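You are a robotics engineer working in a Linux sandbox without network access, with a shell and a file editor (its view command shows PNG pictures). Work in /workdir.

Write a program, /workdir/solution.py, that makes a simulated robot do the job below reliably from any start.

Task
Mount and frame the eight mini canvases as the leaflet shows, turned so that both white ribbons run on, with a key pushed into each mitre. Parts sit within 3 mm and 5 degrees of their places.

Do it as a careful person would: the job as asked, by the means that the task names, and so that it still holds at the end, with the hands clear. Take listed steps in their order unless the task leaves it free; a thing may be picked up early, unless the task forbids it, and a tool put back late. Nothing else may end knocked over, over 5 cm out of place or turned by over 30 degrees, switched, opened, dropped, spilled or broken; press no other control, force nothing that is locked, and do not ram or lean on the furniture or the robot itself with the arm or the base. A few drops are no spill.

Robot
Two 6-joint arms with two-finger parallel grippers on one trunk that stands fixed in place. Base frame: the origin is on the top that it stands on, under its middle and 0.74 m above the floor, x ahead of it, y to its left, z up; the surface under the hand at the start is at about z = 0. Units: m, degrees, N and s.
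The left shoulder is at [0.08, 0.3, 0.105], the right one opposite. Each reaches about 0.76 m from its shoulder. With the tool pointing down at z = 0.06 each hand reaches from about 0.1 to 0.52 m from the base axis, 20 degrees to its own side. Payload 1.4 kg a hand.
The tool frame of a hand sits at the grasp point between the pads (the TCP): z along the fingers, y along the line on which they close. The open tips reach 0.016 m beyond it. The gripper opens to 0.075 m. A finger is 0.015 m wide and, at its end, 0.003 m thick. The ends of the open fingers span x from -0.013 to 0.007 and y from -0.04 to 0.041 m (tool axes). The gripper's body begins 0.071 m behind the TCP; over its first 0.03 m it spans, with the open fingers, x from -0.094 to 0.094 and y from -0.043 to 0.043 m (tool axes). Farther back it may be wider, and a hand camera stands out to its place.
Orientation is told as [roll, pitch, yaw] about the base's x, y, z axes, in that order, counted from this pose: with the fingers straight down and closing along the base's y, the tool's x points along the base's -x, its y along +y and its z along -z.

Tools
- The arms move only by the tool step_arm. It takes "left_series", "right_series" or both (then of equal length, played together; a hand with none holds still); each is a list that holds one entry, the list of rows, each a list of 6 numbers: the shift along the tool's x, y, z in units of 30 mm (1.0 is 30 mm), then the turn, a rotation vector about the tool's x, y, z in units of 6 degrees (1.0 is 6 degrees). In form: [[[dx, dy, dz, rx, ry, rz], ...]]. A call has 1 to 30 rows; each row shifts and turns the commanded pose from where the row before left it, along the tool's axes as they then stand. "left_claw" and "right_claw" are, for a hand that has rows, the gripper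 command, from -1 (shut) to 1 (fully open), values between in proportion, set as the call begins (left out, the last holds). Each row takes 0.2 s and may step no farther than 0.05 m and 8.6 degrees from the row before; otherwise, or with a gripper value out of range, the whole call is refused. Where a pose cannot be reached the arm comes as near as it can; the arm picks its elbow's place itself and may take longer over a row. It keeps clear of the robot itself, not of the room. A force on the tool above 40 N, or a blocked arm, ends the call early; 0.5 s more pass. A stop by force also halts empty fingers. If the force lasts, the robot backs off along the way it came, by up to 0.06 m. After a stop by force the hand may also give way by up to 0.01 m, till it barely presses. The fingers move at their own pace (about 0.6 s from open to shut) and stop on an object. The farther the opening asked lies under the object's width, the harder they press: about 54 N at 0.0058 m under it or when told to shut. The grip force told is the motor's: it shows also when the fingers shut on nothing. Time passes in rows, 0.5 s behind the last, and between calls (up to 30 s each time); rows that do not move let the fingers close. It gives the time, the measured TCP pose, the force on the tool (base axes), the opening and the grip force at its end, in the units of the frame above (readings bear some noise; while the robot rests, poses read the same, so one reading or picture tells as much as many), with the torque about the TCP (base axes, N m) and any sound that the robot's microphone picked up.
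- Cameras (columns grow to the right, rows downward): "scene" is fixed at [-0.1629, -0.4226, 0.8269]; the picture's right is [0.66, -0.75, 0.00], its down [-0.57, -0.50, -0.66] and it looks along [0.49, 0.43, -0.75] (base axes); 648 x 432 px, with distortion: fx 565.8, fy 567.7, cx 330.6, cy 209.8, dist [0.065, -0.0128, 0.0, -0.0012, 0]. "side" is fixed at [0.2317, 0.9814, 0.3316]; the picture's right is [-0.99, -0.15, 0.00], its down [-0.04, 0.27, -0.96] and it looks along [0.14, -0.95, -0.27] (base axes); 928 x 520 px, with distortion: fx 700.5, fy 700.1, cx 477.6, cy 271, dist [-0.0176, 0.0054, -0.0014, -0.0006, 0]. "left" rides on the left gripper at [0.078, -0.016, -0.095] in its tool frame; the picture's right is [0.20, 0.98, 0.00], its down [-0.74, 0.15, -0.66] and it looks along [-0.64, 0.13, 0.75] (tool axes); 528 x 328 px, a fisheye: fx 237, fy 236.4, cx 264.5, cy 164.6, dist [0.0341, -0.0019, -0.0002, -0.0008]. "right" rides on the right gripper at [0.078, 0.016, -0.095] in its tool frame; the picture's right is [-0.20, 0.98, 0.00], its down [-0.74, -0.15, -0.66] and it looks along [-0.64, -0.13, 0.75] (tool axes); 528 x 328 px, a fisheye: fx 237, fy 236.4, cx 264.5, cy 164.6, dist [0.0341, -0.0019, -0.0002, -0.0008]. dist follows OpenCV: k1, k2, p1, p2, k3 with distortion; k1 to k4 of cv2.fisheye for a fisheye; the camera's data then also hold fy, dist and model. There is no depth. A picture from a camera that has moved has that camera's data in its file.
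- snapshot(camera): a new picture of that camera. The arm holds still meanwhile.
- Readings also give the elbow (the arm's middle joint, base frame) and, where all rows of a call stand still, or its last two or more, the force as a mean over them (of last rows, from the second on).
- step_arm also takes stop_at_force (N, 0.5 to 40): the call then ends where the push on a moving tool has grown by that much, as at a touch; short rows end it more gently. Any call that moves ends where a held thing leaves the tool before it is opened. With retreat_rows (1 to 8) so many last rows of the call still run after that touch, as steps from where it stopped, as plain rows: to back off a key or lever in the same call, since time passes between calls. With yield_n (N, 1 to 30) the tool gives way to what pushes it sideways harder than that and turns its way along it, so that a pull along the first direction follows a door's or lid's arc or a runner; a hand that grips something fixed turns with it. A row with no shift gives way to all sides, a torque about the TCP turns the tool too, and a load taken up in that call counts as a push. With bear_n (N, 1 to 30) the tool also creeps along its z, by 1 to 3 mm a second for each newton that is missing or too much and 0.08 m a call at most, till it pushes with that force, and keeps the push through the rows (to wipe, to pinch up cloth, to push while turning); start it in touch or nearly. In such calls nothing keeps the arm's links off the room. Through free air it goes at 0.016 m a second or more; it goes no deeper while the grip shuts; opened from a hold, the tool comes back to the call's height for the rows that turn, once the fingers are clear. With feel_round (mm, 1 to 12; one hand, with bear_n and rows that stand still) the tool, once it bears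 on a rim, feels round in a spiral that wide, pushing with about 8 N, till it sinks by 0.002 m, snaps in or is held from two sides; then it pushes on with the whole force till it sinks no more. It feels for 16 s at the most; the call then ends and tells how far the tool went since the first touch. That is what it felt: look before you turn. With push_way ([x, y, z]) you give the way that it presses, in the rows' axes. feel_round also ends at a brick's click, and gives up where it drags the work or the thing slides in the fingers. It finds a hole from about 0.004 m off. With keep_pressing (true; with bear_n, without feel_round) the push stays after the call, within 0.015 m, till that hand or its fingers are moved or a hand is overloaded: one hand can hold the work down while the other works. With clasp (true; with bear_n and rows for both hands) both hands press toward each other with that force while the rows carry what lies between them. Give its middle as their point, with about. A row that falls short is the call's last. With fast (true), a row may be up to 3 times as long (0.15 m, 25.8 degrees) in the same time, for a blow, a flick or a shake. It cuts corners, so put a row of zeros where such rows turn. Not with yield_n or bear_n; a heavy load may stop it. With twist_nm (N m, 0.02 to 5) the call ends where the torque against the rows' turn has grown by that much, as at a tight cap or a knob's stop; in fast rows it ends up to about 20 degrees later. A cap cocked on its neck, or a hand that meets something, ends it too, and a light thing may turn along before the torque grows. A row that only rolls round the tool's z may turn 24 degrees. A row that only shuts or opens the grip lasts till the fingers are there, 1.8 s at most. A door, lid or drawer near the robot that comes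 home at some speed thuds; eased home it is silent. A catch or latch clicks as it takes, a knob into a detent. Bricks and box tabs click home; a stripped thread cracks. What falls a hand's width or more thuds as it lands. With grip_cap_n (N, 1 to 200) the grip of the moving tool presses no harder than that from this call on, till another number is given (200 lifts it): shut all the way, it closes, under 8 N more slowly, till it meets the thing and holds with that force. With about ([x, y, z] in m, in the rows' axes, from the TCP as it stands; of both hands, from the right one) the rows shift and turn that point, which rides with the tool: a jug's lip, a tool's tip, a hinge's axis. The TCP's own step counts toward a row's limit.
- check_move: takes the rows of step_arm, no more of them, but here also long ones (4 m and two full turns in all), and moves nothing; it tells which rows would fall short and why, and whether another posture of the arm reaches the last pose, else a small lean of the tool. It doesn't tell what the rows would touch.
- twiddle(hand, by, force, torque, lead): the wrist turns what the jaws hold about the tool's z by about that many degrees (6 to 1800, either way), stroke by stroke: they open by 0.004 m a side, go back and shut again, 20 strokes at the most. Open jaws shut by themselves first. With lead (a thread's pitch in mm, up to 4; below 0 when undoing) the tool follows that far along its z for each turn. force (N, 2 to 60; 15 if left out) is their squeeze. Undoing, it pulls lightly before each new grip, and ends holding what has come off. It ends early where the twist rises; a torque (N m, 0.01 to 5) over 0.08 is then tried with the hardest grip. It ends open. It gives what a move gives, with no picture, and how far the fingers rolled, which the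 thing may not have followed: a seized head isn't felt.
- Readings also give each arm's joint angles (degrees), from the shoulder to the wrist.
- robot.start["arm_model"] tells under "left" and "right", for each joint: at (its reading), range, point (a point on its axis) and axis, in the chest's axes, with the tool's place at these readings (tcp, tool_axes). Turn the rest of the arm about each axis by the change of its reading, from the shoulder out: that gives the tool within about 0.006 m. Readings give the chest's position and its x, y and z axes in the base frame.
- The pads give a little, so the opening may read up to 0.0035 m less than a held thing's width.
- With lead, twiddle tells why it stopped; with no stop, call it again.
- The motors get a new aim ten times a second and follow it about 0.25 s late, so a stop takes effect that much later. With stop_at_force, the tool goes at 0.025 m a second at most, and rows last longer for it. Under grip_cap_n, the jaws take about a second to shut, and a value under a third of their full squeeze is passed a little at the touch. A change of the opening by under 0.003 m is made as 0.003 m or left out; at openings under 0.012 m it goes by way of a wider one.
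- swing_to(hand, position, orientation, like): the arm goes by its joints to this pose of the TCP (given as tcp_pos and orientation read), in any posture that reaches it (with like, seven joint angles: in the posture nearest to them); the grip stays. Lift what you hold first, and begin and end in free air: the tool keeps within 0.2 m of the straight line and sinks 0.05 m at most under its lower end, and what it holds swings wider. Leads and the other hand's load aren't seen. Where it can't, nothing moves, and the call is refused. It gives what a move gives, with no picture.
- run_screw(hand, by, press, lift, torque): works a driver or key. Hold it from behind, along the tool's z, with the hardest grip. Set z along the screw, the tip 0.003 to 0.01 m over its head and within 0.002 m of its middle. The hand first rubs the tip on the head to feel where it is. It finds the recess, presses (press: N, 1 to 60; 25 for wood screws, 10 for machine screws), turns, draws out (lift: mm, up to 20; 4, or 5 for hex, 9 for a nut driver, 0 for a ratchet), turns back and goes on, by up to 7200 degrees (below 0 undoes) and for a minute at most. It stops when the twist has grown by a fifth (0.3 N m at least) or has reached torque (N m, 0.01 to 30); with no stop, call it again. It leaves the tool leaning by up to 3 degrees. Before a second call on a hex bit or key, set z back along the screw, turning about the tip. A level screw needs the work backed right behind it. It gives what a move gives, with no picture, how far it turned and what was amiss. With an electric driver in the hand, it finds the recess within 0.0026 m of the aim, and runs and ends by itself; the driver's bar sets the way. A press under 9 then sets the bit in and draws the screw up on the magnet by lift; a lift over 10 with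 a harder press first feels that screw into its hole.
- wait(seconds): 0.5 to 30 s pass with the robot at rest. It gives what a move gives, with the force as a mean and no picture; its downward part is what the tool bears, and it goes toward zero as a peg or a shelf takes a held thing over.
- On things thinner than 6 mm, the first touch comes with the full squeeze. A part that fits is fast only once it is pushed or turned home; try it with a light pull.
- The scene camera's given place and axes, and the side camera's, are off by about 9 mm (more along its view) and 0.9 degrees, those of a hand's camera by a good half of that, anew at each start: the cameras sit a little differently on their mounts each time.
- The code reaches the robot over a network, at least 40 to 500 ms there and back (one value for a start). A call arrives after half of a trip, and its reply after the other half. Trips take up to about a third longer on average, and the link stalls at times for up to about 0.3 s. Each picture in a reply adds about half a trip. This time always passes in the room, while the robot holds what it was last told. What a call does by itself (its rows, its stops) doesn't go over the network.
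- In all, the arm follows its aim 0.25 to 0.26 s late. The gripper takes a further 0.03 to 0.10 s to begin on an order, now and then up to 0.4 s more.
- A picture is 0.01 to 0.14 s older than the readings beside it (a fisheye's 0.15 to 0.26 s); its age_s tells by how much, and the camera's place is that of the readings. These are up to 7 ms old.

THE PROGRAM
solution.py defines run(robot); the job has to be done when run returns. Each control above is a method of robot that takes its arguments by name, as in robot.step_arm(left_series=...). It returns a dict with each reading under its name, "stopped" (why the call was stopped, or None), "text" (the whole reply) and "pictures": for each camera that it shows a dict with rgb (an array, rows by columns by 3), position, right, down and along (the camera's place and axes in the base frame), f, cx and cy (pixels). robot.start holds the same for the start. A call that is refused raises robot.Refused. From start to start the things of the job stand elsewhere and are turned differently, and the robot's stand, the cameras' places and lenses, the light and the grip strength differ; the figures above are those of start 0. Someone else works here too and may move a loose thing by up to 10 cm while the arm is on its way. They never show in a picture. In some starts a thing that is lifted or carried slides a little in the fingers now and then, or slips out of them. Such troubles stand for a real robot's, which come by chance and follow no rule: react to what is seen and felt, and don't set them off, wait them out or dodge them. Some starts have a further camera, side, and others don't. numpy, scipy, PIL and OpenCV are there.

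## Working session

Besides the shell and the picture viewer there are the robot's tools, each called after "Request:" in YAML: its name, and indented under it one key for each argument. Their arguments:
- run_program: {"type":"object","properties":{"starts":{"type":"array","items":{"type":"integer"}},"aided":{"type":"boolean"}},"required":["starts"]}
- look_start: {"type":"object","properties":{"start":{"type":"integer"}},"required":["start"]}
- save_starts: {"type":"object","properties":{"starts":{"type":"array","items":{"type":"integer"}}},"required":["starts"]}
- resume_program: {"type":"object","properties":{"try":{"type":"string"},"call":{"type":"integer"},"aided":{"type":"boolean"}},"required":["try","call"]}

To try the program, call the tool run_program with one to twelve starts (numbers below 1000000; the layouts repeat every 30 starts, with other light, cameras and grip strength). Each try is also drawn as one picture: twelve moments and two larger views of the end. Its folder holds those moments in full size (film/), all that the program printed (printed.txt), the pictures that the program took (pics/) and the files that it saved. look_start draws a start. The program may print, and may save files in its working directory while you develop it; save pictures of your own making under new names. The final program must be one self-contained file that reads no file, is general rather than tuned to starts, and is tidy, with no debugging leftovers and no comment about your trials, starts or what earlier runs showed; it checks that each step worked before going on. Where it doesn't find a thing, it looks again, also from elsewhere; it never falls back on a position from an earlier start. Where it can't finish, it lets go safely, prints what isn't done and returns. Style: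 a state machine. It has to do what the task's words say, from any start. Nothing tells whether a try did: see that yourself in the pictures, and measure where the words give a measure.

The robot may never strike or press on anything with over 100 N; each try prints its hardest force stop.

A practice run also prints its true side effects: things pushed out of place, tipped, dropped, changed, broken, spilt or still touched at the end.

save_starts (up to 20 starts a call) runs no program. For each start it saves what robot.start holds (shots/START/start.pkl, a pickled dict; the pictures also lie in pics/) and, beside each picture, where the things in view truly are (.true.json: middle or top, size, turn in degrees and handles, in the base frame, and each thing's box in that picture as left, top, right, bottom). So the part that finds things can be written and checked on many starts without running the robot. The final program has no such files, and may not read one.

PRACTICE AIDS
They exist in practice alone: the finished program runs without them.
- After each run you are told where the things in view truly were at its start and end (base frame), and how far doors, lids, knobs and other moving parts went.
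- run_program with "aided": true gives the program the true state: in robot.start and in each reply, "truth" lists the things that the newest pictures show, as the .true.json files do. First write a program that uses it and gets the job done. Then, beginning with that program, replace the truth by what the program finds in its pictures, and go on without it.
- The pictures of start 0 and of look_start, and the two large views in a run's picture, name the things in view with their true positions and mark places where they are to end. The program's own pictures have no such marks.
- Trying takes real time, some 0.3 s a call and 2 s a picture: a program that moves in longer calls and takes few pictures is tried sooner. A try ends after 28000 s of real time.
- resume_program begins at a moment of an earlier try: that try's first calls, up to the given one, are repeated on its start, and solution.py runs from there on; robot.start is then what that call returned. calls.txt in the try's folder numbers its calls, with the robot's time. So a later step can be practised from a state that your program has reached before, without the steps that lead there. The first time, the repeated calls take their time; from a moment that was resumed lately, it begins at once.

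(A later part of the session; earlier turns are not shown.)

```bash
cd /workdir; cat src/h_planner.py
```

```text
# --------------------------------------------------------------------------------------
# Planning: clearances, ways through the air, grips
# --------------------------------------------------------------------------------------

PARKED = np.array([0, -30, 100, 70, 90, 0]) * DEG
PINCH = np.array([-0.001, 0, 0.011])  # the middle of the pads' ends, in the tool's axes
TIP_CORNERS = np.array([(x, 0, FINGER_TIP) for x in FINGER[0, 1:3]])
TIP_HEIGHT = {"canvas": 0.005, "long bar": 0.007, "short bar": 0.007, "key": 0.0105}
FETCH_HEIGHT = 0.005  # of the tips, on a key that is not taken by its ends
ROLLING_DEPTH = 0.009  # how far down the pads reach on a part that has to be rolled
PICK_GAPS, RELEASE_GAP = (0.008, 0.012, 0.016), 0.006  # how much wider than the part the fingers stand
PICK_HOVER, PLACE_HOVER = 0.05, 0.04
SPOT_HEIGHT = 0.003  # over the table, of the poses at which a part is planned to be set down
DRAG_LENGTH = 0.045
AIR_GAPS, TIGHT_GAP = (0.012, 0.006), 0.0012  # the second of the gaps on a way is the last resort
CHANCE = np.random.default_rng(0)

ARM_BALLS = {  # link: balls (x, y, z, radius) with some room to spare
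    1: np.array([(0, 0, z, 0.05) for z in (0.06, 0.12, 0.18, 0.264)]),
    2: np.array([(-0.06, 0, z, 0.045) for z in (0.04, 0.11, 0.18, 0.245)]),
    3: np.array([(0, 0, 0.04, 0.045), (-0.05, 0, 0.074, 0.042), (-0.09, 0, 0.074, 0.042)]),
}
UPPER_ARM_GIRTH = (0, 0.066, 0.17), (0.037, 0.025, 0.025)  # its radius along its length, toward the hand


@functools.cache
def hand_balls(opening, side):
    balls = [(x, y, -0.085, 0.032) for x in (-0.066, -0.043, -0.02) for y in (-0.035, 0.035)]
    balls += [(-0.044, 0, -0.13, 0.042), (-0.044, 0, -0.166, 0.042),
              (0.083, -0.017 * side, -0.101, 0.022), (0.035, -0.01 * side, -0.118, 0.018)]
    for z in (0.0148, 0.011, 0.006, -0.002, -0.011, -0.025, -0.043, -0.064):
        front, back, inner, outer = (np.interp(-z, -FINGER[:, 0], FINGER[:, i]) for i in range(1, 5))
        radius = (outer - inner) / 2
        balls += [(x, sign * (opening / 2 + inner + radius), z, radius)
                  for x in np.linspace(front - radius, (back if z > -0.06 else -0.094) + radius, 3) for sign in (1, -1)]
    return np.array(balls)


def load_balls(part, in_hand):
    """Points round a part that is held at this pose in the tool's axes."""
    x, y, height = part.size
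    points = list(itertools.product(np.linspace(-x, x, 2 + int(x / 0.012)), (-y, y), (0, height)))
    return np.c_[apply(in_hand, points), np.zeros(len(points))]


def placed_balls(frames, hand):
    """The balls (postures, n, 4) of an arm whose hand is covered by the balls `hand`; these come last."""
    placed = []
    for link, balls in [*ARM_BALLS.items(), (6, hand)]:
        centres = apply(frames[link], balls[:, :3])
        placed.append(np.concatenate([centres, np.broadcast_to(balls[:, 3:], (len(centres), len(balls), 1))], -1))
    return np.concatenate(placed, 1)


def arm_balls(arm, q, hand):
    return placed_balls([arm.foot() @ T for T in links(q + arm.bend(q), arm.side)[:6]] + [arm.tool(q)], hand)


def ball_gaps(a, b):
    return (np.linalg.norm(a[:, :, None, :3] - b[:, None, :, :3], axis=-1) - a[:, :, None, 3] - b[:, None, :, 3]
            ).min((1, 2))


def standing(x, y, half_x, half_y, height):
    return shift(x, y, height / 2), (half_x, half_y, height / 2)


def bench_boxes(scene):
    """What stands round the board: the walls, the leaflet and the neighbouring kit's leaflet.

    While the board's place is unknown, all beyond the space between the arms counts as taken.
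    """
    if scene.board.pose is None:
        return [standing(0.99, 0, 0.5, 2, 0.12), standing(1.05, 0, 0.5, 2, 2),
                standing(0, -0.91, 2, 0.5, 2), standing(0, 0.91, 2, 0.5, 2)]
    boxes = [standing(0.925, 0, 0.5, 2, 2), standing(0, -1.11, 2, 0.5, 2)]
    for low, high in (scene.leaflet_places[[0, -1]] + (-LEAFLET_HALF, LEAFLET_HALF), (0.41, 1.0)):
        y, half = (low + high) / 2, (high - low) / 2 + 0.003
        boxes += [(LEAFLET_PLANE @ shift(0.018, y, LEAFLET_LENGTH / 2), (0.02, half, LEAFLET_LENGTH / 2)),
                  standing(0.37, y, 0.06, half, 0.12), standing(0.33, y, 0.1, half, 0.005)]
    return [(scene.board.pose @ T, half) for T, half in boxes]


def board_boxes(board):
    """The board, and the trays of the neighbouring kit."""
    boxes = [standing(0, 0, *JIG_HALF, BOARD_TOP), standing(-0.042, 0.424, 0.058, 0.076, 0.013),
             standing(-0.041, 0.428, 0.049, 0.07, 0.032), standing(0.081, 0.423, 0.029, 0.075, 0.009),
             standing(0.085, 0.425, 0.022, 0.068, 0.026), standing(0.055, 0.63, 0.15, 0.095, 0.065)]
    boxes += [standing(x, y, 0.017, 0.017, BLOCK_TOP) for x, y in BLOCKS]
    boxes += [standing(x, y, 0.004, 0.004, DOWEL_TOP) for x, y in DOWELS]
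    return [(board @ T, half) for T, half in boxes]


def robot_boxes():
    """The leaning mast with its foot, and the arms' feet, whose plates are as tall as the controller takes them."""
    boxes = [(shift(0.028) @ turn(1, -21 * DEG), (0.018, 0.016, 1)), standing(0, 0, 0.043, 0.043, 0.05)]
    return boxes + [standing(*shoulder(side)[:2], *size) for side in (1, -1)
                    for size in ((0.033, 0.033, 0.13), (0.024, 0.095, 0.049))]


class Room:
    """What an arm has to keep clear of. With `parked`, the other arm is taken to be out of the way."""

    def __init__(self, scene, arm, without=(), parked=False):
        self.arm, other = arm, scene.other(arm)
        self.table = 0.0 if arm.load else 0.002  # a part may sit deeper in the fingers than was meant
        self.robot, self.tall = robot_boxes(), bench_boxes(scene)
        self.plates = [standing(*shoulder(side)[:2], 0.038, 0.1, 0.055) for side in (1, -1)]
        self.low = [part.box() for part in scene.parts if part.pose is not None and not part.holder
                    and part not in without]
        if scene.board.pose is not None:
            self.low += board_boxes(scene.board.pose)
        body = hand_balls(FULL_OPENING, other.side)
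        self.other = arm_balls(other, (PARKED if parked else other.q)[None], np.vstack([body[:10], body[10::7]]))

    def gaps(self, q, opening):
        """The least clearance at each of the postures q."""
        return self.each_gap(q, hand_balls(round(opening, 3), self.arm.side)).min(1)

    def each_gap(self, q, hand):
        """For each posture, the clearances from the table, low things, tall ones, the other arm and the robot itself.

        The table, whose height is sure, may come nearer than other things; the robot itself has to stay farther off.
        """
        balls = arm_balls(self.arm, q, hand)
        centres, radii = balls[..., :3].reshape(-1, 3), balls[..., 3].ravel()
        heights, from_low = centres[:, 2] - radii, np.ones(len(radii))
        low = heights < 0.08
        if low.any():
            from_low[low] = box_distance(centres[low], self.low + self.plates) - radii[low]
        gaps = np.array([6 * (heights - self.table), from_low, box_distance(centres, self.tall) - radii])
        gaps = gaps.reshape(3, len(q), -1).min(2).T
        return np.c_[gaps, ball_gaps(balls, self.other) - 0.01, self.own_gaps(q, hand) / 3]

    def own_gaps(self, q, hand):
        """How far the forearm and the hand are from where the controller, going by its readings, would stop them."""
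        frames = links(q, self.arm.side)
        balls = placed_balls(frames, hand)[:, 4:]
        local = (balls[..., :3] - frames[1][:, None, :3, 3]) @ frames[1][:, :3, :3]
        along = np.clip(local[..., 2], 0, 0.17)
        upper_arm = np.linalg.norm(local - along[..., None] * (0, 0, 1), axis=-1) - np.interp(along, *UPPER_ARM_GIRTH)
        body = box_distance(balls[..., :3].reshape(-1, 3), self.robot).reshape(len(q), -1)
        return (np.minimum(upper_arm - 0.009, body - 0.016) - balls[..., 3]).min(1)

    def is_free(self, path, hand, gap):
        """Whether a way through joint waypoints is clear by the gap and keeps above the things on the table.

        Only near its ends may it pass things as closely as it does there.
        """
        steps = [np.linspace(a, b, int(abs((b - a) * (1, 1, 1, 0.6, 0.5, 0.4)).max() / (1.6 * DEG)) + 2)
                 for a, b in itertools.pairwise(path)]
        q = np.vstack(steps)
        balls = arm_balls(self.arm, q, hand)
        heights = (balls[..., 2] - balls[..., 3]).min(1)
        if heights.min() < min(0.045, heights[0], heights[-1]) - 0.002:
            return False
        away = np.linalg.norm(balls[:, None, -1, :3] - balls[[0, -1], -1, :3], axis=-1)
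        least = (self.each_gap(q[[0, -1]], hand) - 0.001 + 0.06 * np.maximum(away - 0.05, 0)[..., None]).min(1)
        least = np.minimum(least, gap)
        return all((self.each_gap(q[first::4], hand) >= least[first::4]).all() for first in range(min(4, len(q))))

    def way(self, start, goal, opening, load):
        """Joint waypoints from start to goal, or None."""
        def raised(q, angle):
            return q - np.array([0, 1, 0, -0.6, 0, 0]) * angle * DEG

        def length(path):
            return np.linalg.norm(np.diff(path, axis=0) * (1, 1, 0.8, 0.5, 0.5, 0.4), axis=1).sum()

        hand = np.vstack([hand_balls(round(opening, 3), self.arm.side), load])
        middle = (start + goal) / 2
        paths = [[], *([raised(middle, a)] for a in (5, 12)), *([raised(start, a), raised(goal, a)] for a in (6, 14))]
        for _ in range(250):
            ends = np.array([start, goal])
            if CHANCE.random() < 0.4:
                ends = start + np.sort(CHANCE.uniform(-0.3, 1.3, (2, 6)).clip(0, 1), 0) * (goal - start)
            ends += CHANCE.random((2, 1)) ** 1.5 * (PARKED - ends) * (0, 1, 1, 1, 1, 0)
            ends += CHANCE.random() * CHANCE.normal(size=(2, 6)) * np.array([20, 10, 13, 13, 8, 33]) * DEG
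            paths.append(list(ends) if CHANCE.random() < 0.6 else [ends.mean(0)])
        paths = [np.array([start, *np.clip(np.reshape(vias, (-1, 6)), JOINT_LOW + 3 * DEG, JOINT_HIGH - 3 * DEG), goal])
                 for vias in paths]
        paths.sort(key=length)
        return next((path[1:] for gap in AIR_GAPS for path in paths if self.is_free(path, hand, gap)), None)


def strain(q, elbow):
    """How awkward postures are: infinite beyond the arm's limits, small in the middle of them.

    Toward full stretch the true `elbow` angle parts from its reading, till the calibration no longer holds.
    """
    margin = np.minimum(q - JOINT_LOW, JOINT_HIGH - q).min(-1)
    bend, apart = np.minimum(q[..., 2], elbow) - np.arctan2(FOREARM_DROP, FOREARM), abs(q[..., 2] - elbow)
    cost = (np.maximum(0, 1 - margin / (12 * DEG)) ** 2 + 3 * np.maximum(0, 1 - bend / (55 * DEG)) ** 2
            + np.maximum(0, apart / (4 * DEG) - 3) ** 2
            + 0.5 * ((q[..., 4] - np.pi / 2) / (45 * DEG)) ** 2 + 0.1 * (q[..., 1] / (60 * DEG)) ** 2)
    return np.where((margin > 2.5 * DEG) & (bend > 10 * DEG) & (apart < 18 * DEG), cost, np.inf)


@functools.cache
def grips(kind, height, rolled, awkward):
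    """Tool poses in a part's axes, and what speaks against each.

    Skew and leaning ones only serve to fetch a part. `awkward` adds those for parts that are hard to get at.
    """
    yaws = {"canvas": [a + b for a in (0, 90, 180, 270) for b in (0, -12, 12, -24, 24)],
            "key": range(0, 360, 15)}.get(kind, (0, 180))
    offsets = {"canvas": {0: 0, 0.016: 1.0}, "key": {0: 0},
               "long bar": {0.025: 0, 0.045: 0.3, 0: 0.5, 0.065: 0.8, -0.025: 1.0, -0.05: 1.5, 0.105: 4, -0.09: 4},
               "short bar": {0: 0, 0.02: 0.3, -0.02: 0.2, 0.045: 2}}[kind]
    odd_stances = {}  # the lean and the tips' height
    if awkward:
        offsets |= {"canvas": {0.020: 3.5}, "key": {0.005: 0.7, -0.005: 0.7}}.get(kind, {})
        leans = (0, 8, -8) if kind == "canvas" else (0, 11, -11, 22, -22)
        odd_stances = {(lean, 0.5 * height): 0.5 + 0.08 * abs(lean) for lean in leans} | {(0, height - 0.004): 2.0}
    pitches = (0, -10, -20, -32, -42, 10, 20, 28, 36, 43, 48) + awkward * (-5, -15, -26, -37, 51)
    poses, costs = [], []
    for yaw, pitch, offset in itertools.product(yaws, pitches, offsets):
        skew, tilted = abs(wrap(yaw, 90)), DOWN @ turn(1, -pitch * DEG)
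        if skew > 20 and offset:
            continue
        x, z = apply(tilted, PINCH)[0], apply(tilted, TIP_CORNERS)[:, 2].min()
        upright = FETCH_HEIGHT if kind == "key" and yaw % 180 != 90 else TIP_HEIGHT[kind]
        for (lean, tip), cost in (odd_stances | {(0, height - ROLLING_DEPTH if rolled else upright): 0}).items():
            poses.append(turn(2, yaw * DEG) @ shift(-x - offset, 0, tip) @ turn(0, lean * DEG) @ shift(z=-z) @ tilted)
            costs.append(offsets[offset] + cost + (pitch / 30) ** 2 + (skew > 0) * (0.6 + 0.02 * min(skew, 24)))
    return np.array(poses), np.array(costs)


@functools.cache
def touches(size):
    """Tool poses in a part's axes at which the tips stand on its top, near the rim."""
    poses, spots = [], np.array(list(itertools.product((-1, 0, 1), repeat=2))) * np.subtract(size[:2], 0.004)
    for spot, yaw, pitch in itertools.product(spots, range(0, 360, 30), (0, 15, -15, 30, -30, 45)):
        tilted = DOWN @ turn(1, -pitch * DEG)
        lowest = min(apply(tilted, TIP_CORNERS), key=lambda corner: corner[2])
        poses.append(flat(*spot, yaw * DEG, size[2]) @ shift(*-lowest) @ tilted)
    return np.array(poses)


def grip_width(part, grip):
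    return abs(grip[..., :3, 1]) @ (np.array(part.size) * (2, 2, 1))


def is_square(part, grip):
    """Whether the pads lie on the faces by which the part is put on."""
    faces = {"canvas": [0, 1], "key": [0]}.get(part.kind, [1])
    return abs(grip[..., faces, 1]).max(-1) > np.cos(5 * DEG)


def pick_poses(tool):
    """From the hover down to the grip, along the fingers."""
    return tool[..., None, :, :] @ np.array([shift(z=-PICK_HOVER * share) for share in (1, 0.3, 0)])


def place_poses(tool):
    """From the hover straight down to the place."""
    return np.array([shift(z=PLACE_HOVER * share) for share in (1, 0.3, 0)]) @ tool[..., None, :, :]


def lies_flat(T):
    """Whether a part at this pose lies on the table itself."""
    return tilt_of(T) < 8 * DEG and T[2, 3] < 0.004


# An arm takes a part with a grip (a tool pose in the part's axes) and puts it at a goal. That is
# one of the part's seats or, with `seat` None, a free spot on the table.
Carry = collections.namedtuple("Carry", "cost arm grip goal seat")


class Planner:
    """Finds the easiest way to bring a part to one of the seats."""

    def __init__(self, scene, part, seats, awkward=False):
        self.part, self.seats = part, seats
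        self.rooms = {arm: Room(scene, arm, [part], parked=True) for arm in scene.arms}
        self.goals = np.array([scene.board.pose @ seat @ shift(z=0.004 * (part.kind == "key")) for seat in seats])
        self.grips, costs = grips(part.kind, part.size[2], part.roll > 0, awkward)
        self.grip_costs = costs + 0.3 * part.setbacks * np.random.default_rng(part.setbacks).random(len(costs))

    def costs(self, arm, poses, grips, taking, thorough=True, shut=False):
        """How hard it is to take or put the part at each pose with each grip; `thorough` minds what is in the way."""
        moves = [pick_poses] if taking else [pick_poses, place_poses] if self.part.roll else [place_poses]
        tools = np.concatenate([move(poses[:, None] @ grips) for move in moves], -3)
        q, hand = arm.joints(tools), hand_balls(0.03, arm.side)
        costs = strain(q, backward(tools, arm.side)[..., 2]).max(-1) * (0.5 if taking else 1)
        costs[(tools[..., -1, 2, :3] @ hand[:, :3].T - hand[:, 3]).min(-1) + tools[..., -1, 2, 3] < 0] = np.inf
        openings = (grip_width(self.part, grips).round(3) + (min(PICK_GAPS) if taking else RELEASE_GAP)) * (not shut)
        for opening in np.unique(openings) if thorough else ():
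            able = np.isfinite(costs) & (openings == opening)
            if able.any():
                gaps = self.rooms[arm].gaps(q[able].reshape(-1, 6), opening).reshape(able.sum(), -1).min(1)
                costs[able] += np.where(gaps > TIGHT_GAP, taking * np.maximum(0, 1 - gaps / 0.007), np.inf)
        return costs

    def holds(self, usable):
        """The ways to have the part in a hand: an arm, the easiest of the usable grips, and their costs."""
        part, holds = self.part, []
        if part.holder:
            return [(part.holder, inv(part.pose)[None], np.zeros(1))] * bool(usable(inv(part.pose)))
        chosen = usable(self.grips)
        for arm in self.rooms:
            costs = self.grip_costs[chosen] + self.costs(arm, part.pose[None], self.grips[chosen], True)[0]
            easiest = np.argsort(costs)[:min(120, np.isfinite(costs).sum())]
            holds.append((arm, self.grips[chosen][easiest], costs[easiest]))
        return [hold for hold in holds if len(hold[1])]

    def seating(self, arm, grips):
        """How hard it is to put the part on each seat with each grip. Pressing needs room from the robot itself."""
        costs = self.costs(arm, self.goals, grips, False, False)
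        able = np.isfinite(costs)
        if able.any():
            gaps = self.rooms[arm].own_gaps(arm.joints((self.goals[:, None] @ grips)[able]), hand_balls(0.03, arm.side))
            costs[able] += np.where(gaps > 0.004, 3 * np.maximum(0, 1 - gaps / 0.016), np.inf)
        return costs

    @staticmethod
    def best(holds, goals, putting):
        """The easiest carry to one of the goals, with that goal's index in place of a seat."""
        carries = [Carry(np.inf, None, None, None, 0)]
        for arm, poses, costs in holds:
            totals = costs + putting(arm, poses)
            goal, grip = np.unravel_index(totals.argmin(), totals.shape)
            carries.append(Carry(totals[goal, grip], arm, poses[grip], goals[goal], goal))
        return min(carries, key=lambda carry: carry.cost)

    def direct(self):
        holds = [] if self.part.roll else self.holds(lambda poses: is_square(self.part, poses))
        carry = self.best(holds, self.goals, self.seating)
        return carry._replace(seat=self.seats[carry.seat])

    def by_way_of(self, spots, clutter):
        """The easiest carry to one of the spots, counting what it takes to go on from there."""
        holds = self.holds(lambda poses: np.ones(poses.shape[:-2], bool))
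        grips, costs = (values[is_square(self.part, self.grips)] for values in (self.grips, self.grip_costs))
        seating = {arm: costs + self.seating(arm, grips).min(0) for arm in self.rooms}

        def total(index, thorough):
            there = np.min([(costs + self.costs(arm, spots[index], poses, False, thorough)).min(1)
                            for arm, poses, costs in holds], 0)
            onward = 8 + 10 * np.linalg.norm(spots[index, :2, 3] - (0.25, 0), axis=1)
            for arm in () if self.part.roll else self.rooms:
                taking = self.costs(arm, shift(z=-SPOT_HEIGHT) @ spots[index], grips, True, thorough)
                onward = np.minimum(onward, (seating[arm] + taking).min(1))
            return 0.8 + 0.4 * there + onward + clutter[index]

        bounds, cost, best = total(slice(None), False) if holds and len(spots) else [], np.inf, 0
        for tried, i in enumerate(np.argsort(bounds)[:150]):
            if bounds[i] < cost and (tried < 30 or cost > bounds[i] + 3):
                cost, best = min((cost, best), (total([i], True)[0], i))
        spot = spots[best:best + 1]
        carry = self.best(holds if cost < np.inf else [], spot, lambda arm, poses: self.costs(arm, spot, poses, False))
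        return carry._replace(cost=cost, seat=None)

    def dragging(self):
        """The easiest way to draw the part along the table, by its top, to where it can be taken."""
        part, room, tools = self.part, next(iter(self.rooms.values())), touches(self.part.size)
        goals = np.array([shift(*step) @ part.pose for step in circle(DRAG_LENGTH)])
        rims = apply(goals, skin(part.shape, 150)[1])
        blocked = box_distance(rims.reshape(-1, 3), room.low + room.tall).reshape(len(goals), -1).min(1) < 0.005
        taking = np.min([(self.grip_costs + self.costs(arm, goals, self.grips, True)).min(1) for arm in self.rooms], 0)
        onward = np.where(blocked, np.inf, taking)[:, None]
        holds = [(arm, tools, self.costs(arm, part.pose[None], tools, True, shut=True)[0]) for arm in self.rooms]
        carry = self.best(holds, goals, lambda arm, poses: onward + self.costs(arm, goals, poses, True, shut=True))
        return carry._replace(seat=None)
```

```bash
cd /workdir; cat src/j_views.py src/i_hands.py; cat dev/snap.py dev/resume.py; cat /tmp/ex.py /tmp/fd.py
```

```text
# --------------------------------------------------------------------------------------
# Looking the table over
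# --------------------------------------------------------------------------------------

CELL = 0.005  # of maps of the table
COARSE = 3  # pixels to a ray, where a whole picture is foreseen
SURVEY_OPENING = 0.012
TIPPING_MARGIN, SLANT = 10 * DEG, 11 * DEG


def grid(xs, ys, z=0.0):
    return np.stack([*np.meshgrid(xs, ys, indexing="ij"), np.full((len(xs), len(ys)), z)], -1)


def grown(mask, pixels):
    disc = cv2.getStructuringElement(cv2.MORPH_ELLIPSE, (2 * pixels + 1, 2 * pixels + 1))
    return cv2.dilate(mask.astype(np.uint8), disc) > 0


def balanced_hsv(rgb, table):
    """Hue, saturation and value of colours, in a light in which the table is white."""
    return cv2.cvtColor((rgb / table).astype(np.float32), cv2.COLOR_RGB2HSV)


def behind(eye, points, boxes, balls=np.zeros((0, 4))):
    """Which points are hidden from the eye by one of the boxes or balls."""
    lines, hidden = points - eye, np.zeros(len(points), bool)
    for T, half in boxes:
        start, along = apply(inv(T), eye), lines @ T[:3, :3] + 1e-12
        a, b = (-start - half) / along, (half - start) / along
        hidden |= np.maximum(np.minimum(a, b).max(1), 0) < np.minimum(np.maximum(a, b).min(1), 1)
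    centres = balls[:, :3] - eye
    ahead = unit(lines) @ centres.T
    return hidden | ((ahead > 0) & ((centres ** 2).sum(1) - ahead ** 2 < balls[:, 3] ** 2)).any(1)


class View:
    """A hand camera's picture and what it should show. The table is in sight where it is `clear`."""

    def __init__(self, scene, arm, picture):
        self.scene, self.arm, self.picture = scene, arm, picture
        picture.pose = arm.camera()
        pixels = picture.lattice(COARSE)
        self.rays = picture.rays(pixels.reshape(-1, 2))
        eye, rays = picture.pose[:3, 3], self.rays @ picture.pose[:3, :3].T
        points = eye + rays * (eye[2] / np.maximum(-rays[:, 2:], 1e-3))
        room, own = Room(scene, arm), arm_balls(arm, arm.q[None], np.zeros((0, 4)))[0]
        hidden = behind(eye, points, room.robot[::2] + room.robot[1:2], np.vstack([own[:8], room.other[0]]))
        hidden |= np.isfinite(look_along(picture.pose, self.rays, scene.hiding(arm)[:1])[0])
        hidden |= ~picture.inside(pixels.reshape(-1, 2)) | (np.linalg.norm(points - eye, axis=1) > 0.6)
        self.past_robot = ~grown(self.enlarged(hidden), 2)
        if scene.board.pose is not None:
            hidden |= behind(eye, points, room.tall)
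        self.clear = ~grown(self.enlarged(hidden), 2)
        self.renderings = {}
        soft = cv2.GaussianBlur(picture.rgb, (0, 0), 0.7)
        ground = soft[self.clear & self.enlarged(np.isinf(self.foreseen()[0]))]
        grey = ground[np.ptp(ground, axis=1) < 0.2 * ground.max(1)]
        self.hsv = balanced_hsv(soft, np.median(grey if len(grey) > 500 else soft.reshape(-1, 3), 0))

    def foreseen(self, but=None):
        """For each ray, the depth and the colour (hue, saturation, value) that the known things give."""
        depth, colours = np.full(len(self.rays), np.inf), np.zeros((len(self.rays), 3), np.float32)
        for body in self.scene.known():
            if body is not but:
                if body not in self.renderings:
                    self.renderings[body] = look_along(self.picture.pose, self.rays, [(body.shape, body.place())])
                nearer = self.renderings[body][0] < depth
                depth[nearer], colours[nearer] = (values[nearer] for values in self.renderings[body])
        return depth, balanced_hsv(colours[None], MATERIALS["table"][0])[0]

    def enlarged(self, values):
        """From one value a ray to one a pixel."""
        width, height = self.picture.size
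        values = values.reshape(-(-height // COARSE), -1, *values.shape[1:])
        return values.repeat(COARSE, 0).repeat(COARSE, 1)[:height, :width]

    def shows(self, points):
        return self.picture.lookup(self.picture.pixels(points), self.clear)

    def guess_board(self):
        """Where the table, as seen from above, looks most like the board, and how much so."""
        def tones(rgb):
            return np.sqrt(cv2.GaussianBlur(rgb, (0, 0), 0.8))

        plan = grid(*(np.arange(CELL / 2 - half, half, CELL) for half in (0.11, 0.175)))
        eye = shift(z=50)
        _, pattern = look_along(eye, unit(plan.reshape(-1, 3) - eye[:3, 3]), [(board_shape(), np.eye(4))])
        pattern, n = pattern.reshape(plan.shape), 110
        middle = self.picture.pose[:2, 3]
        points = grid(*(middle[:, None] + np.arange(-n, n + 1) * CELL), PLINTH_TOP)
        top, shown = self.picture.sample(self.picture.pixels(points)), self.shows(points)
        top[~shown] = np.median(self.picture.rgb[self.clear], 0)
        guesses = []
        for yaw in range(-88, 90, 4):
            turned = cv2.warpAffine(top, cv2.getRotationMatrix2D((n, n), -yaw, 1), top.shape[:2],
                                    borderMode=cv2.BORDER_REPLICATE)
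            scores = cv2.matchTemplate(tones(turned), tones(pattern), cv2.TM_CCOEFF_NORMED)
            best = np.unravel_index(scores.argmax(), scores.shape)
            offset = (best + (np.array(pattern.shape[:2]) - 1) / 2 - n) * CELL
            guesses.append((flat(*middle, yaw * DEG) @ shift(*offset), scores[best]))
        return max(guesses, key=lambda guess: guess[1])


def sharpness(eye, points):
    """How well things on the table show from the eye, from 0 to 1."""
    distance = np.linalg.norm(points - eye, axis=-1)
    return np.clip((0.52 - distance * np.sqrt(distance / eye[..., 2])) / 0.2, 0, 1)


class Survey:
    """Chooses the postures to look from. `wanted` tells how much each of the `spots` calls for a look."""

    def __init__(self, scene):
        self.scene = scene
        spots = grid(np.arange(-0.04, 0.8, 0.025), np.arange(-1, 1, 0.025)).reshape(-1, 3)
        reach = np.min([np.linalg.norm(spots - shoulder(arm.side), axis=1) for arm in scene.arms], 0)
        self.spots = spots[reach < 0.74]
        self.wanted = np.zeros(len(self.spots))
        self.map = grid(np.arange(-0.05, 0.75, CELL), np.arange(-0.9, 0.9, CELL))
        self.bare = np.zeros(self.map.shape[:2], bool)
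        self.leaflet_votes = np.zeros(len(LEAFLET_PLACES))
        self.outlooks = {arm: self.sample_outlooks(arm) for arm in scene.arms}

    def sample_outlooks(self, arm):
        """Random postures with the hand high and the camera looking down, and how well each shows each spot."""
        low, high = np.array([(-110, -35, 45, 40, 45, -112), (110, 50, 130, 85, 135, 112)]) * DEG
        q = np.random.default_rng(0).uniform(low, high, (8000, 6))
        balls, cameras = arm_balls(arm, q, hand_balls(FULL_OPENING, arm.side)), forward(q, arm.side) @ arm.mount
        good = ((balls[:, 8:, 2] - balls[:, 8:, 3]).min(1) > 0.08) & (cameras[:, 2, 2] < -0.68)
        q, cameras = q[good][:1200], cameras[good][:1200]
        lens = Picture(self.scene.robot.start["pictures"][arm.name])
        pixels = lens.lattice(1)
        depth, _ = look_along(arm.mount, lens.rays(pixels.reshape(-1, 2)), [(hand_shape(SURVEY_OPENING), np.eye(4))])
        clear = ~grown(np.isfinite(depth).reshape(pixels.shape[:2]) | ~lens.inside(pixels), 22)
        return q, np.array([lens.lookup(lens.project(apply(inv(T), self.spots)), clear)
                            * sharpness(T[:3, 3], self.spots) for T in cameras], np.float32)

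    def want(self, middle, radius, weight=1.0):
        """Calls for looks round a place."""
        wanted = weight * np.exp(-0.5 * (np.linalg.norm(self.spots[:, :2] - middle[:2], axis=1) / radius) ** 2)
        self.wanted = np.maximum(self.wanted, wanted * (box_distance(self.spots, bench_boxes(self.scene)) > 0))

    def move_on(self, arms):
        """Takes one of the arms to where its camera shows most of what is wanted, and returns it."""
        options = []
        for arm in arms:
            q, coverage = self.outlooks[arm]
            effort = abs(q - arm.q).max(1) + abs(self.scene.other(arm).q - PARKED).max()
            gains = coverage @ self.wanted / (1 + effort / (400 * DEG))
            gains *= Room(self.scene, arm, parked=True).gaps(q, FULL_OPENING) > 0.025
            options += [(gains[i], arm, i) for i in np.argsort(-gains)[:8]]
        for _, arm, i in sorted(options, key=lambda option: -option[0]):
            q, coverage = self.outlooks[arm]
            park(self.scene, self.scene.other(arm))
            self.wanted *= 1 - 0.4 * coverage[i]
            coverage[i] = 0
            try:
                travel(self.scene, arm, q[i], SURVEY_OPENING)
                return arm
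            except NoWay:
                continue
        raise NoWay

    def note(self, view):
        """Takes in what a view shows. Spots where something unexplained lies stay wanted."""
        picture, eye = view.picture, view.picture.pose[:3, 3]
        covered = view.enlarged(np.isfinite(view.foreseen()[0]))
        bare = (view.hsv[..., 1] < 0.13) & (abs(view.hsv[..., 2] - 1) < 0.55) & view.clear & ~covered
        settled = ~grown(~(bare | grown(covered, 4)), 2) & view.clear
        self.wanted *= 1 - 0.8 * picture.lookup(picture.pixels(self.spots), settled) * sharpness(eye, self.spots)
        self.bare |= picture.lookup(picture.pixels(self.map), bare) & (sharpness(eye, self.map) > 0.2)

    def note_leaflet(self, view):
        """Narrows down where the leaflet stands, by where its white margins could show against the table."""
        picture, plane = view.picture, self.scene.board.pose @ LEAFLET_PLANE
        for sign, place in itertools.product((1, -1), range(len(LEAFLET_PLACES))):
            edge = LEAFLET_PLACES[place] + sign * LEAFLET_HALF
            points = grid(edge + sign * np.array([-7, -5, 5, 8, 12]) * MM, np.linspace(0.011, 0.07, 12))
            points = apply(plane, points[..., [2, 0, 1]])
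            pixels, distance = picture.pixels(points), np.linalg.norm(points[0, 0] - picture.pose[:3, 3])
            if picture.lookup(pixels, view.past_robot).all() and distance < 0.42:
                tones = np.log(picture.sample(pixels).min(-1) + 5)
                steps = tones[:2].mean(0) - tones[2:].max(0)
                self.leaflet_votes[place] += np.clip((min(steps[:2].mean(), np.median(steps)) - 0.06) / 0.08, -0.5, 1)
        self.scene.leaflet_places = LEAFLET_PLACES[self.leaflet_votes > self.leaflet_votes.max() - 1.2]

    def free_spots(self, part):
        """Poses at which a part could be set down, and what speaks against each, such as ground not seen bare.

        A part that is not upright is tilted so far that it tips onto its next face. One that has swung between
        the pads may have to be let go aslant, for the hand to stay off the table.
        """
        chance, n = np.random.default_rng(0), 6000
        poses = from_vectors(chance.uniform((0.08, -0.6, 0), (0.58, 0.6, 0), (n, 3)),
                             chance.uniform(-np.pi, np.pi, (n, 1)) * (0, 0, 1))
        ground = grid(*(np.linspace(-half, half, int(half / 0.006) + 2) for half in np.add(part.size[:2], 0.018)))
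        ground = apply(poses, ground.reshape(-1, 3)) + (0, 0, 0.002)
        cells = np.clip((ground - self.map[0, 0])[..., :2] / CELL + 0.5, 0, np.array(self.bare.shape) - 1).astype(int)
        under = box_distance(ground.reshape(-1, 3), [part.box()]).reshape(n, -1) < 0.015
        clutter = 1 - (self.bare[cells[..., 0], cells[..., 1]] | under).mean(1)
        room = Room(self.scene, self.scene.arms[0], [part])
        free = [i for i in np.flatnonzero(clutter < 0.2)[:900]
                if box_distance(ground[i], room.low + room.tall + room.robot).min() > 0][:350]
        turns = [(np.zeros(3), 6 * (part.roll > 0))]
        if part.roll:
            tilt = np.array([np.arctan2(2 * part.size[1], part.size[2]) + TIPPING_MARGIN, 0, 0])
            turns += [(way * tilt, 0) for way in ((1, -1) if part.kind == "key" or part.roll == 2 else [part.roll - 2])]
        elif part.holder:
            turns += [(way * min(SLANT, 0.012 / part.size[0]) * part.pose[1, :3], 3) for way in (1, -1)]
        spots = np.concatenate([poses[free] @ from_vector(np.r_[0, 0, 0, rotation]) for rotation, _ in turns])
        costs = np.concatenate([10 * clutter[free] + cost for _, cost in turns])
        return shift(z=SPOT_HEIGHT) @ resting(spots, skin(part.shape, 150)[0], []), costs
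# --------------------------------------------------------------------------------------
# Taking, carrying and letting go
# --------------------------------------------------------------------------------------

# How a part may sit, slide, yield to a push and creep between the pads (tool axes).
FRESH_GRIP = spread((0.7, 0.3, 0.5), (0.5, 0.8, 0.4))
SLIDE = spread((3, 0.1, 3), (0.3, 6, 0.3))
YIELD = spread((0.3, 0.1, 0.3), (0.2, 0.5, 0.2))
CREEP = spread(0.05, 0.05)


def travel(scene, arm, goal, opening=None):
    """Takes the arm through the air to the joint angles `goal`."""
    load = load_balls(arm.load, arm.load.pose) if arm.load else np.zeros((0, 4))
    path = None if np.isnan(goal).any() else Room(scene, arm).way(
        arm.q, goal, max(arm.finger_gap(), opening or 0), load)
    if path is None:
        raise NoWay
    arm.follow(path, 1.0, opening)


def park(scene, arm):
    if abs(arm.q - PARKED).max() > 8 * DEG:
        travel(scene, arm, PARKED)


def look(scene, arm, play=CREEP):
    """Takes a picture, corrects the belief with the things that it shows, and returns them."""
    picture = scene.snapshot(arm)
    if arm.load:
        scene.belief.loosen(arm.load, in_hand(arm.load.pose, play))
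    if arm.load and not scene.shaded_slots(arm):  # a slot's rim is easily taken for the key's edge
        scene.recheck(arm, picture, arm.load, in_hand(arm.load.pose, SLIDE))
    return scene.observe(arm, picture, scene.nearby(arm))


def attach(arm, part):
    """The pads centre the part and, unless the grip is skew, lay its faces against theirs."""
    held = inv(arm.tool()) @ part.place()
    square = is_square(part, inv(held))
    if square:
        axis, pinch = held[:3, abs(held[1, :3]).argmax()], apply(inv(held), PINCH)
        held[:3, :3] = Rotation.from_rotvec(np.cross(axis, (0, np.sign(axis[1]), 0))).as_matrix() @ held[:3, :3]
        held[:3, 3] = PINCH - held[:3, :3] @ pinch
    held[1, 3] -= apply(held, (0, 0, part.size[2] / 2))[1]
    part.assume(held, in_hand(held, FRESH_GRIP) + (0 if square else spread((1.5, 1.5, 0.5), (4, 4, 10))))
    part.holder, arm.load = arm, part


def in_hand(held, covariance):
    """A covariance, told about the pads in the tool's axes, in the axes of the held part."""
    lever = carry_over(inv(held) @ pose(PINCH))
    return lever @ covariance @ lever.T


def correct_distance(part, higher):
    """A touch has shown a held part to be higher than believed. Pictures leave only its distance that unsure."""
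    sight = sight_line(part)
    rate = part.place()[2, :3] @ sight
    part.correct(np.r_[sight * np.clip(higher, -0.0025, 0.0025) * rate / (rate ** 2 + 0.1), 0, 0, 0])


def detach(arm, covariance):
    part, arm.load = arm.load, None
    part.assume(part.place(), covariance, arm)


# --------------------------------------------------------------------------------------
# Aiming. The last millimetres are gone by the shoulder alone, while friction locks the
# other joints, so where the part will land is known before it touches
# --------------------------------------------------------------------------------------

LEVER = {"canvas": 0.025, "long bar": 0.09, "short bar": 0.035, "key": 0.012}  # of what has to fit
SMALLEST_NUDGE = np.array([0.10, np.inf, 0.3, 0.09, 0.04, 0.04]) * DEG


def landing(arm, target):
    """Where the held part comes down if only the shoulder moves.

    Gives its error in the axes of `target`, how each joint changes that, and the shoulder's turn.
    """
    T = arm.load.place()
    rates = block_diag(target[:3, :3].T, target[:3, :3].T) @ jacobian(arm.q + arm.state[:6], arm.side, T[:3, 3])
    error, arc = to_vector(inv(target) @ T), rates[:, 1] / rates[2, 1]
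    return error - arc * error[2], rates - np.outer(arc, rates[2]), -error[2] / rates[2, 1]


def miss(part, error):
    return np.linalg.norm(error[:2]) + 0.7 * LEVER[part.kind] * abs(error[5])


def best_nudge(part, error, rates):
    """The change of the joints that best takes an error away, without steps too small to be made."""
    weights = np.array([1, 1, 0, 0.012, 0.012, LEVER[part.kind]])
    A, b, options = rates * weights[:, None], -error * weights, []
    for used in itertools.product((False, True), (False,), *[(False, True)] * 4):
        used, change = np.array(used), np.zeros(6)
        if used.any():
            change[used] = np.linalg.solve(A[:, used].T @ A[:, used] + 1e-5 * np.eye(used.sum()), A[:, used].T @ b)
            scatter = ((SMALLEST_NUDGE[used] + 0.2 * abs(change[used])) * np.linalg.norm(A[:, used], axis=0)) ** 2
            options.append((((A @ change - b) ** 2).sum() + 0.5 * scatter.sum(), change))
    return min(options, key=lambda option: option[0])[1]


def above(arm, target, height):
    """The joints from which the shoulder alone brings the held part down by `height` to the target."""
    q = arm.joints(target @ inv(arm.load.pose))
    return q - np.eye(6)[1] * height / -jacobian(q, arm.side, target[:3, 3])[2, 1]


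def dip(arm, turn_by):
    """Lowers the tool with the shoulder alone."""
    q, band = arm.q, arm.friction(arm.q)[1] * arm.trailing[0, 1]
    arm.send([q + np.eye(6)[1] * angle for angle in (0, band, band + turn_by / 2, band + turn_by, band + turn_by)])


"""snap.py rundir... : replays a run with its own program; stores the whole scene before each picture is used (rundir/snaps.pkl)"""
from replay import *
import io,contextlib
def snaps(d):
    g=program(d+'/solution.py'); R=Replay(d); out={}; old=g['Scene'].snapshot; J=[]
    oi=g['Job'].__init__
    def init(s,r): oi(s,r); J.append(s)
    g['Job'].__init__=init
    def snap(self,arm):
        import inspect
        r=old(self,arm); st=[f.function for f in inspect.stack(0)[1:6] if f.function not in('f','<module>','run','_main')]
        A=lambda a:{k:np.copy(v) if isinstance(v,np.ndarray) else v for k,v in vars(a).items() if k not in('robot','belief','load')}
        j=J[0]
        out[R.i]=dict(stack=st,arm=arm.name,arms=[A(a) for a in self.arms],cov=self.belief.covariance.astype(np.float64).copy(),board=self.board.pose,leaf=self.leaflet_places,
            parts=[(p.pose,p.seat,p.holder and p.holder.name) for p in self.parts],rolls=[getattr(p,'roll',0) for p in self.parts],part=j.part and self.parts.index(j.part),grip=j.carry and j.carry.grip,seat=j.carry and j.carry.seat,misses=j.misses)
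        return r
    g['Scene'].snapshot=snap
    with contextlib.redirect_stdout(io.StringIO()):
        try: g['run'](R)
        except Done: pass
    pickle.dump(out,open(d+'/snaps.pkl','wb')); return out
class Moments:
    def __init__(s,g,tag):
        s.g=g; s.d=rundir(tag); s.L=records(s.d); s.S=pickle.load(open(s.d+'/snaps.pkl','rb'))
        class R: start=dec(s.L[0][2])
        if len(R.start['pictures'])<2: R.start=program(s.d+'/solution.py')['_START']
        s.R=R
    def at(s,c):
        g=s.g; st=s.S[c]; sc=g['Scene'](s.R); sc.belief.covariance=st['cov'].copy(); sc.board.pose=st['board']; sc.leaflet_places=st['leaf']
        arms={a.name:a for a in sc.arms}
        for a,v in zip(sc.arms,st['arms']): vars(a).update({k:np.copy(x) if isinstance(x,np.ndarray) else x for k,x in v.items()})
        for p,(T,seat,h) in zip(sc.parts,st['parts']):
            p.pose,p.seat,p.holder=T,seat,arms.get(h)
            if h: arms[h].load=p
        for p,r in zip(sc.parts,st.get('rolls',[])): p.lay(r)
        arm=arms[st['arm']]; pic=g['Picture'](list(dec(s.L[c][2])['pictures'].values())[0]); pic.pose=arm.camera()
        return sc,arm,pic,None if st['part'] is None else sc.parts[st['part']],st
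if __name__=='__main__':
    for t in sys.argv[1:]: print(t,len(snaps(rundir(t))))
"""resume.py tag call state [extra.py] : solution.py that goes on from a snapshot of an earlier run (needs its snaps.pkl)"""
from replay import *
import base64,zlib
tag,call,state=sys.argv[1],int(sys.argv[2]),sys.argv[3]
d=rundir(tag); S=pickle.load(open(d+'/snaps.pkl','rb')); st=S[call]; L=records(d); start=dec(L[0][2])
start={k:v for k,v in start.items() if k not in('text','arm_model')}
start['pictures']={k:dict(p,rgb=np.zeros_like(p['rgb'])) for k,p in start['pictures'].items() if k in('left','right')}
blob=base64.b85encode(zlib.compress(pickle.dumps((st,start)))).decode()
src=''.join(open(f).read().rstrip('\n')+'\n\n\n' for f in sorted(glob.glob('/workdir/src/*.py')))
src+='''
import base64,zlib,pickle
_ST,_START=pickle.loads(zlib.decompress(base64.b85decode(%r)))
def _main(robot):
    robot.start=_START; st=_ST; j=Job(robot); sc=j.scene
    sc.belief.covariance=st['cov'].copy(); sc.board.pose=st['board']; sc.leaflet_places=st['leaf']; arms={a.name:a for a in sc.arms}
    for a,v in zip(sc.arms,st['arms']): vars(a).update(v)
    for p,(T,seat,h) in zip(sc.parts,st['parts']):
        p.pose,p.seat,p.holder=T,seat,arms.get(h)
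        if h: arms[h].load=p
    for p,r in zip(sc.parts,st.get('rolls',[])): p.lay(r)
    j.survey=sv=Survey(sc); sv.bare[:]=sv.map[...,1]<sc.board.pose[1,3]+.33
    j.part=None if st['part'] is None else sc.parts[st['part']]
    j.carry=Carry(0,arms[st['arm']],st['grip'],None if st['seat'] is None else sc.board.pose@st['seat'],st['seat'])
    j.stage=[p for p in sc.parts if p.seat is None][0].kind; j.looks_left=6
    if 'prepare' in globals(): prepare(j)
    j.wake=getattr(j,%r); j.run()
'''%(blob,state)
if len(sys.argv)>4: src+=open(sys.argv[4]).read()
src+=open('/workdir/dev/hooks.py').read()+open('/workdir/dev/harness.py').read()
open('/workdir/solution.py','w').write(src); compile(src,'s','exec'); print(d,st['stack'],len(src))
def prepare(j):
    p=j.scene.parts[7]; j.dropped.add(p); j.survey.want(np.array([.17,-.21]),.08)
_oi=Job.inspect
Job.inspect=lambda j: None
import sys; sys.path.insert(0,'/workdir/dev')
from fake import *
import time
g=load(); globals().update(g)
s=int(sys.argv[1])
R=Fake(s); j=Job(R); sc=j.scene; sc.board.assume(flat(.321,BY[s],0),lying(10,1)); sc.leaflet_places=(LEAF.get(s,0)+np.array([-3,3]))*MM; fill(g,sc,s)
j.survey=sv=Survey.__new__(Survey); sv.scene=sc; sv.map=grid(np.arange(-0.05, 0.75, CELL), np.arange(-0.9, 0.9, CELL)); sv.bare=sv.map[...,1]<BY[s]+.6
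for p in sc.parts[:8]:
    T0=p.pose; o=[]; t=time.time()
    p.lay(2); p.detours=p.setbacks=0
    for step in range(6):
        c=j.plan(p)
        if not np.isfinite(c.cost): o.append('XX'); break
        pit=np.degrees(np.arccos(np.clip(-(p.pose@c.grip)[2,2],-1,1))); pit2=np.degrees(np.arccos(np.clip(-(c.goal@c.grip)[2,2],-1,1)))
        o.append('%s%.1f r%d p%d>%d (%.2f %.2f t%d)'%(c.arm.name[0],c.cost,p.roll,pit,pit2,*c.goal[:2,3],np.degrees(tilt_of(c.goal))))
        if c.seat is not None: break
        way=int(np.sign(c.goal[2,1].round(3)))*(p.roll>0); T=c.goal; (_,half,height)=p.size
        T=flat(*apply(T,(0,-way*half,0))[:2],np.arctan2(T[1,0],T[0,0]))@shift(y=-way*height/2)
        p.lay(p.roll+way); p.pose=T; p.detours=0 if way else p.detours+1
    print(p.name,T0[:2,3].round(2),' | '.join(o),'%.0fs'%(time.time()-t),flush=True)
    p.lay(0); p.seat=sc.free_seats(p)[0]; p.pose=sc.board.pose@p.seat
```

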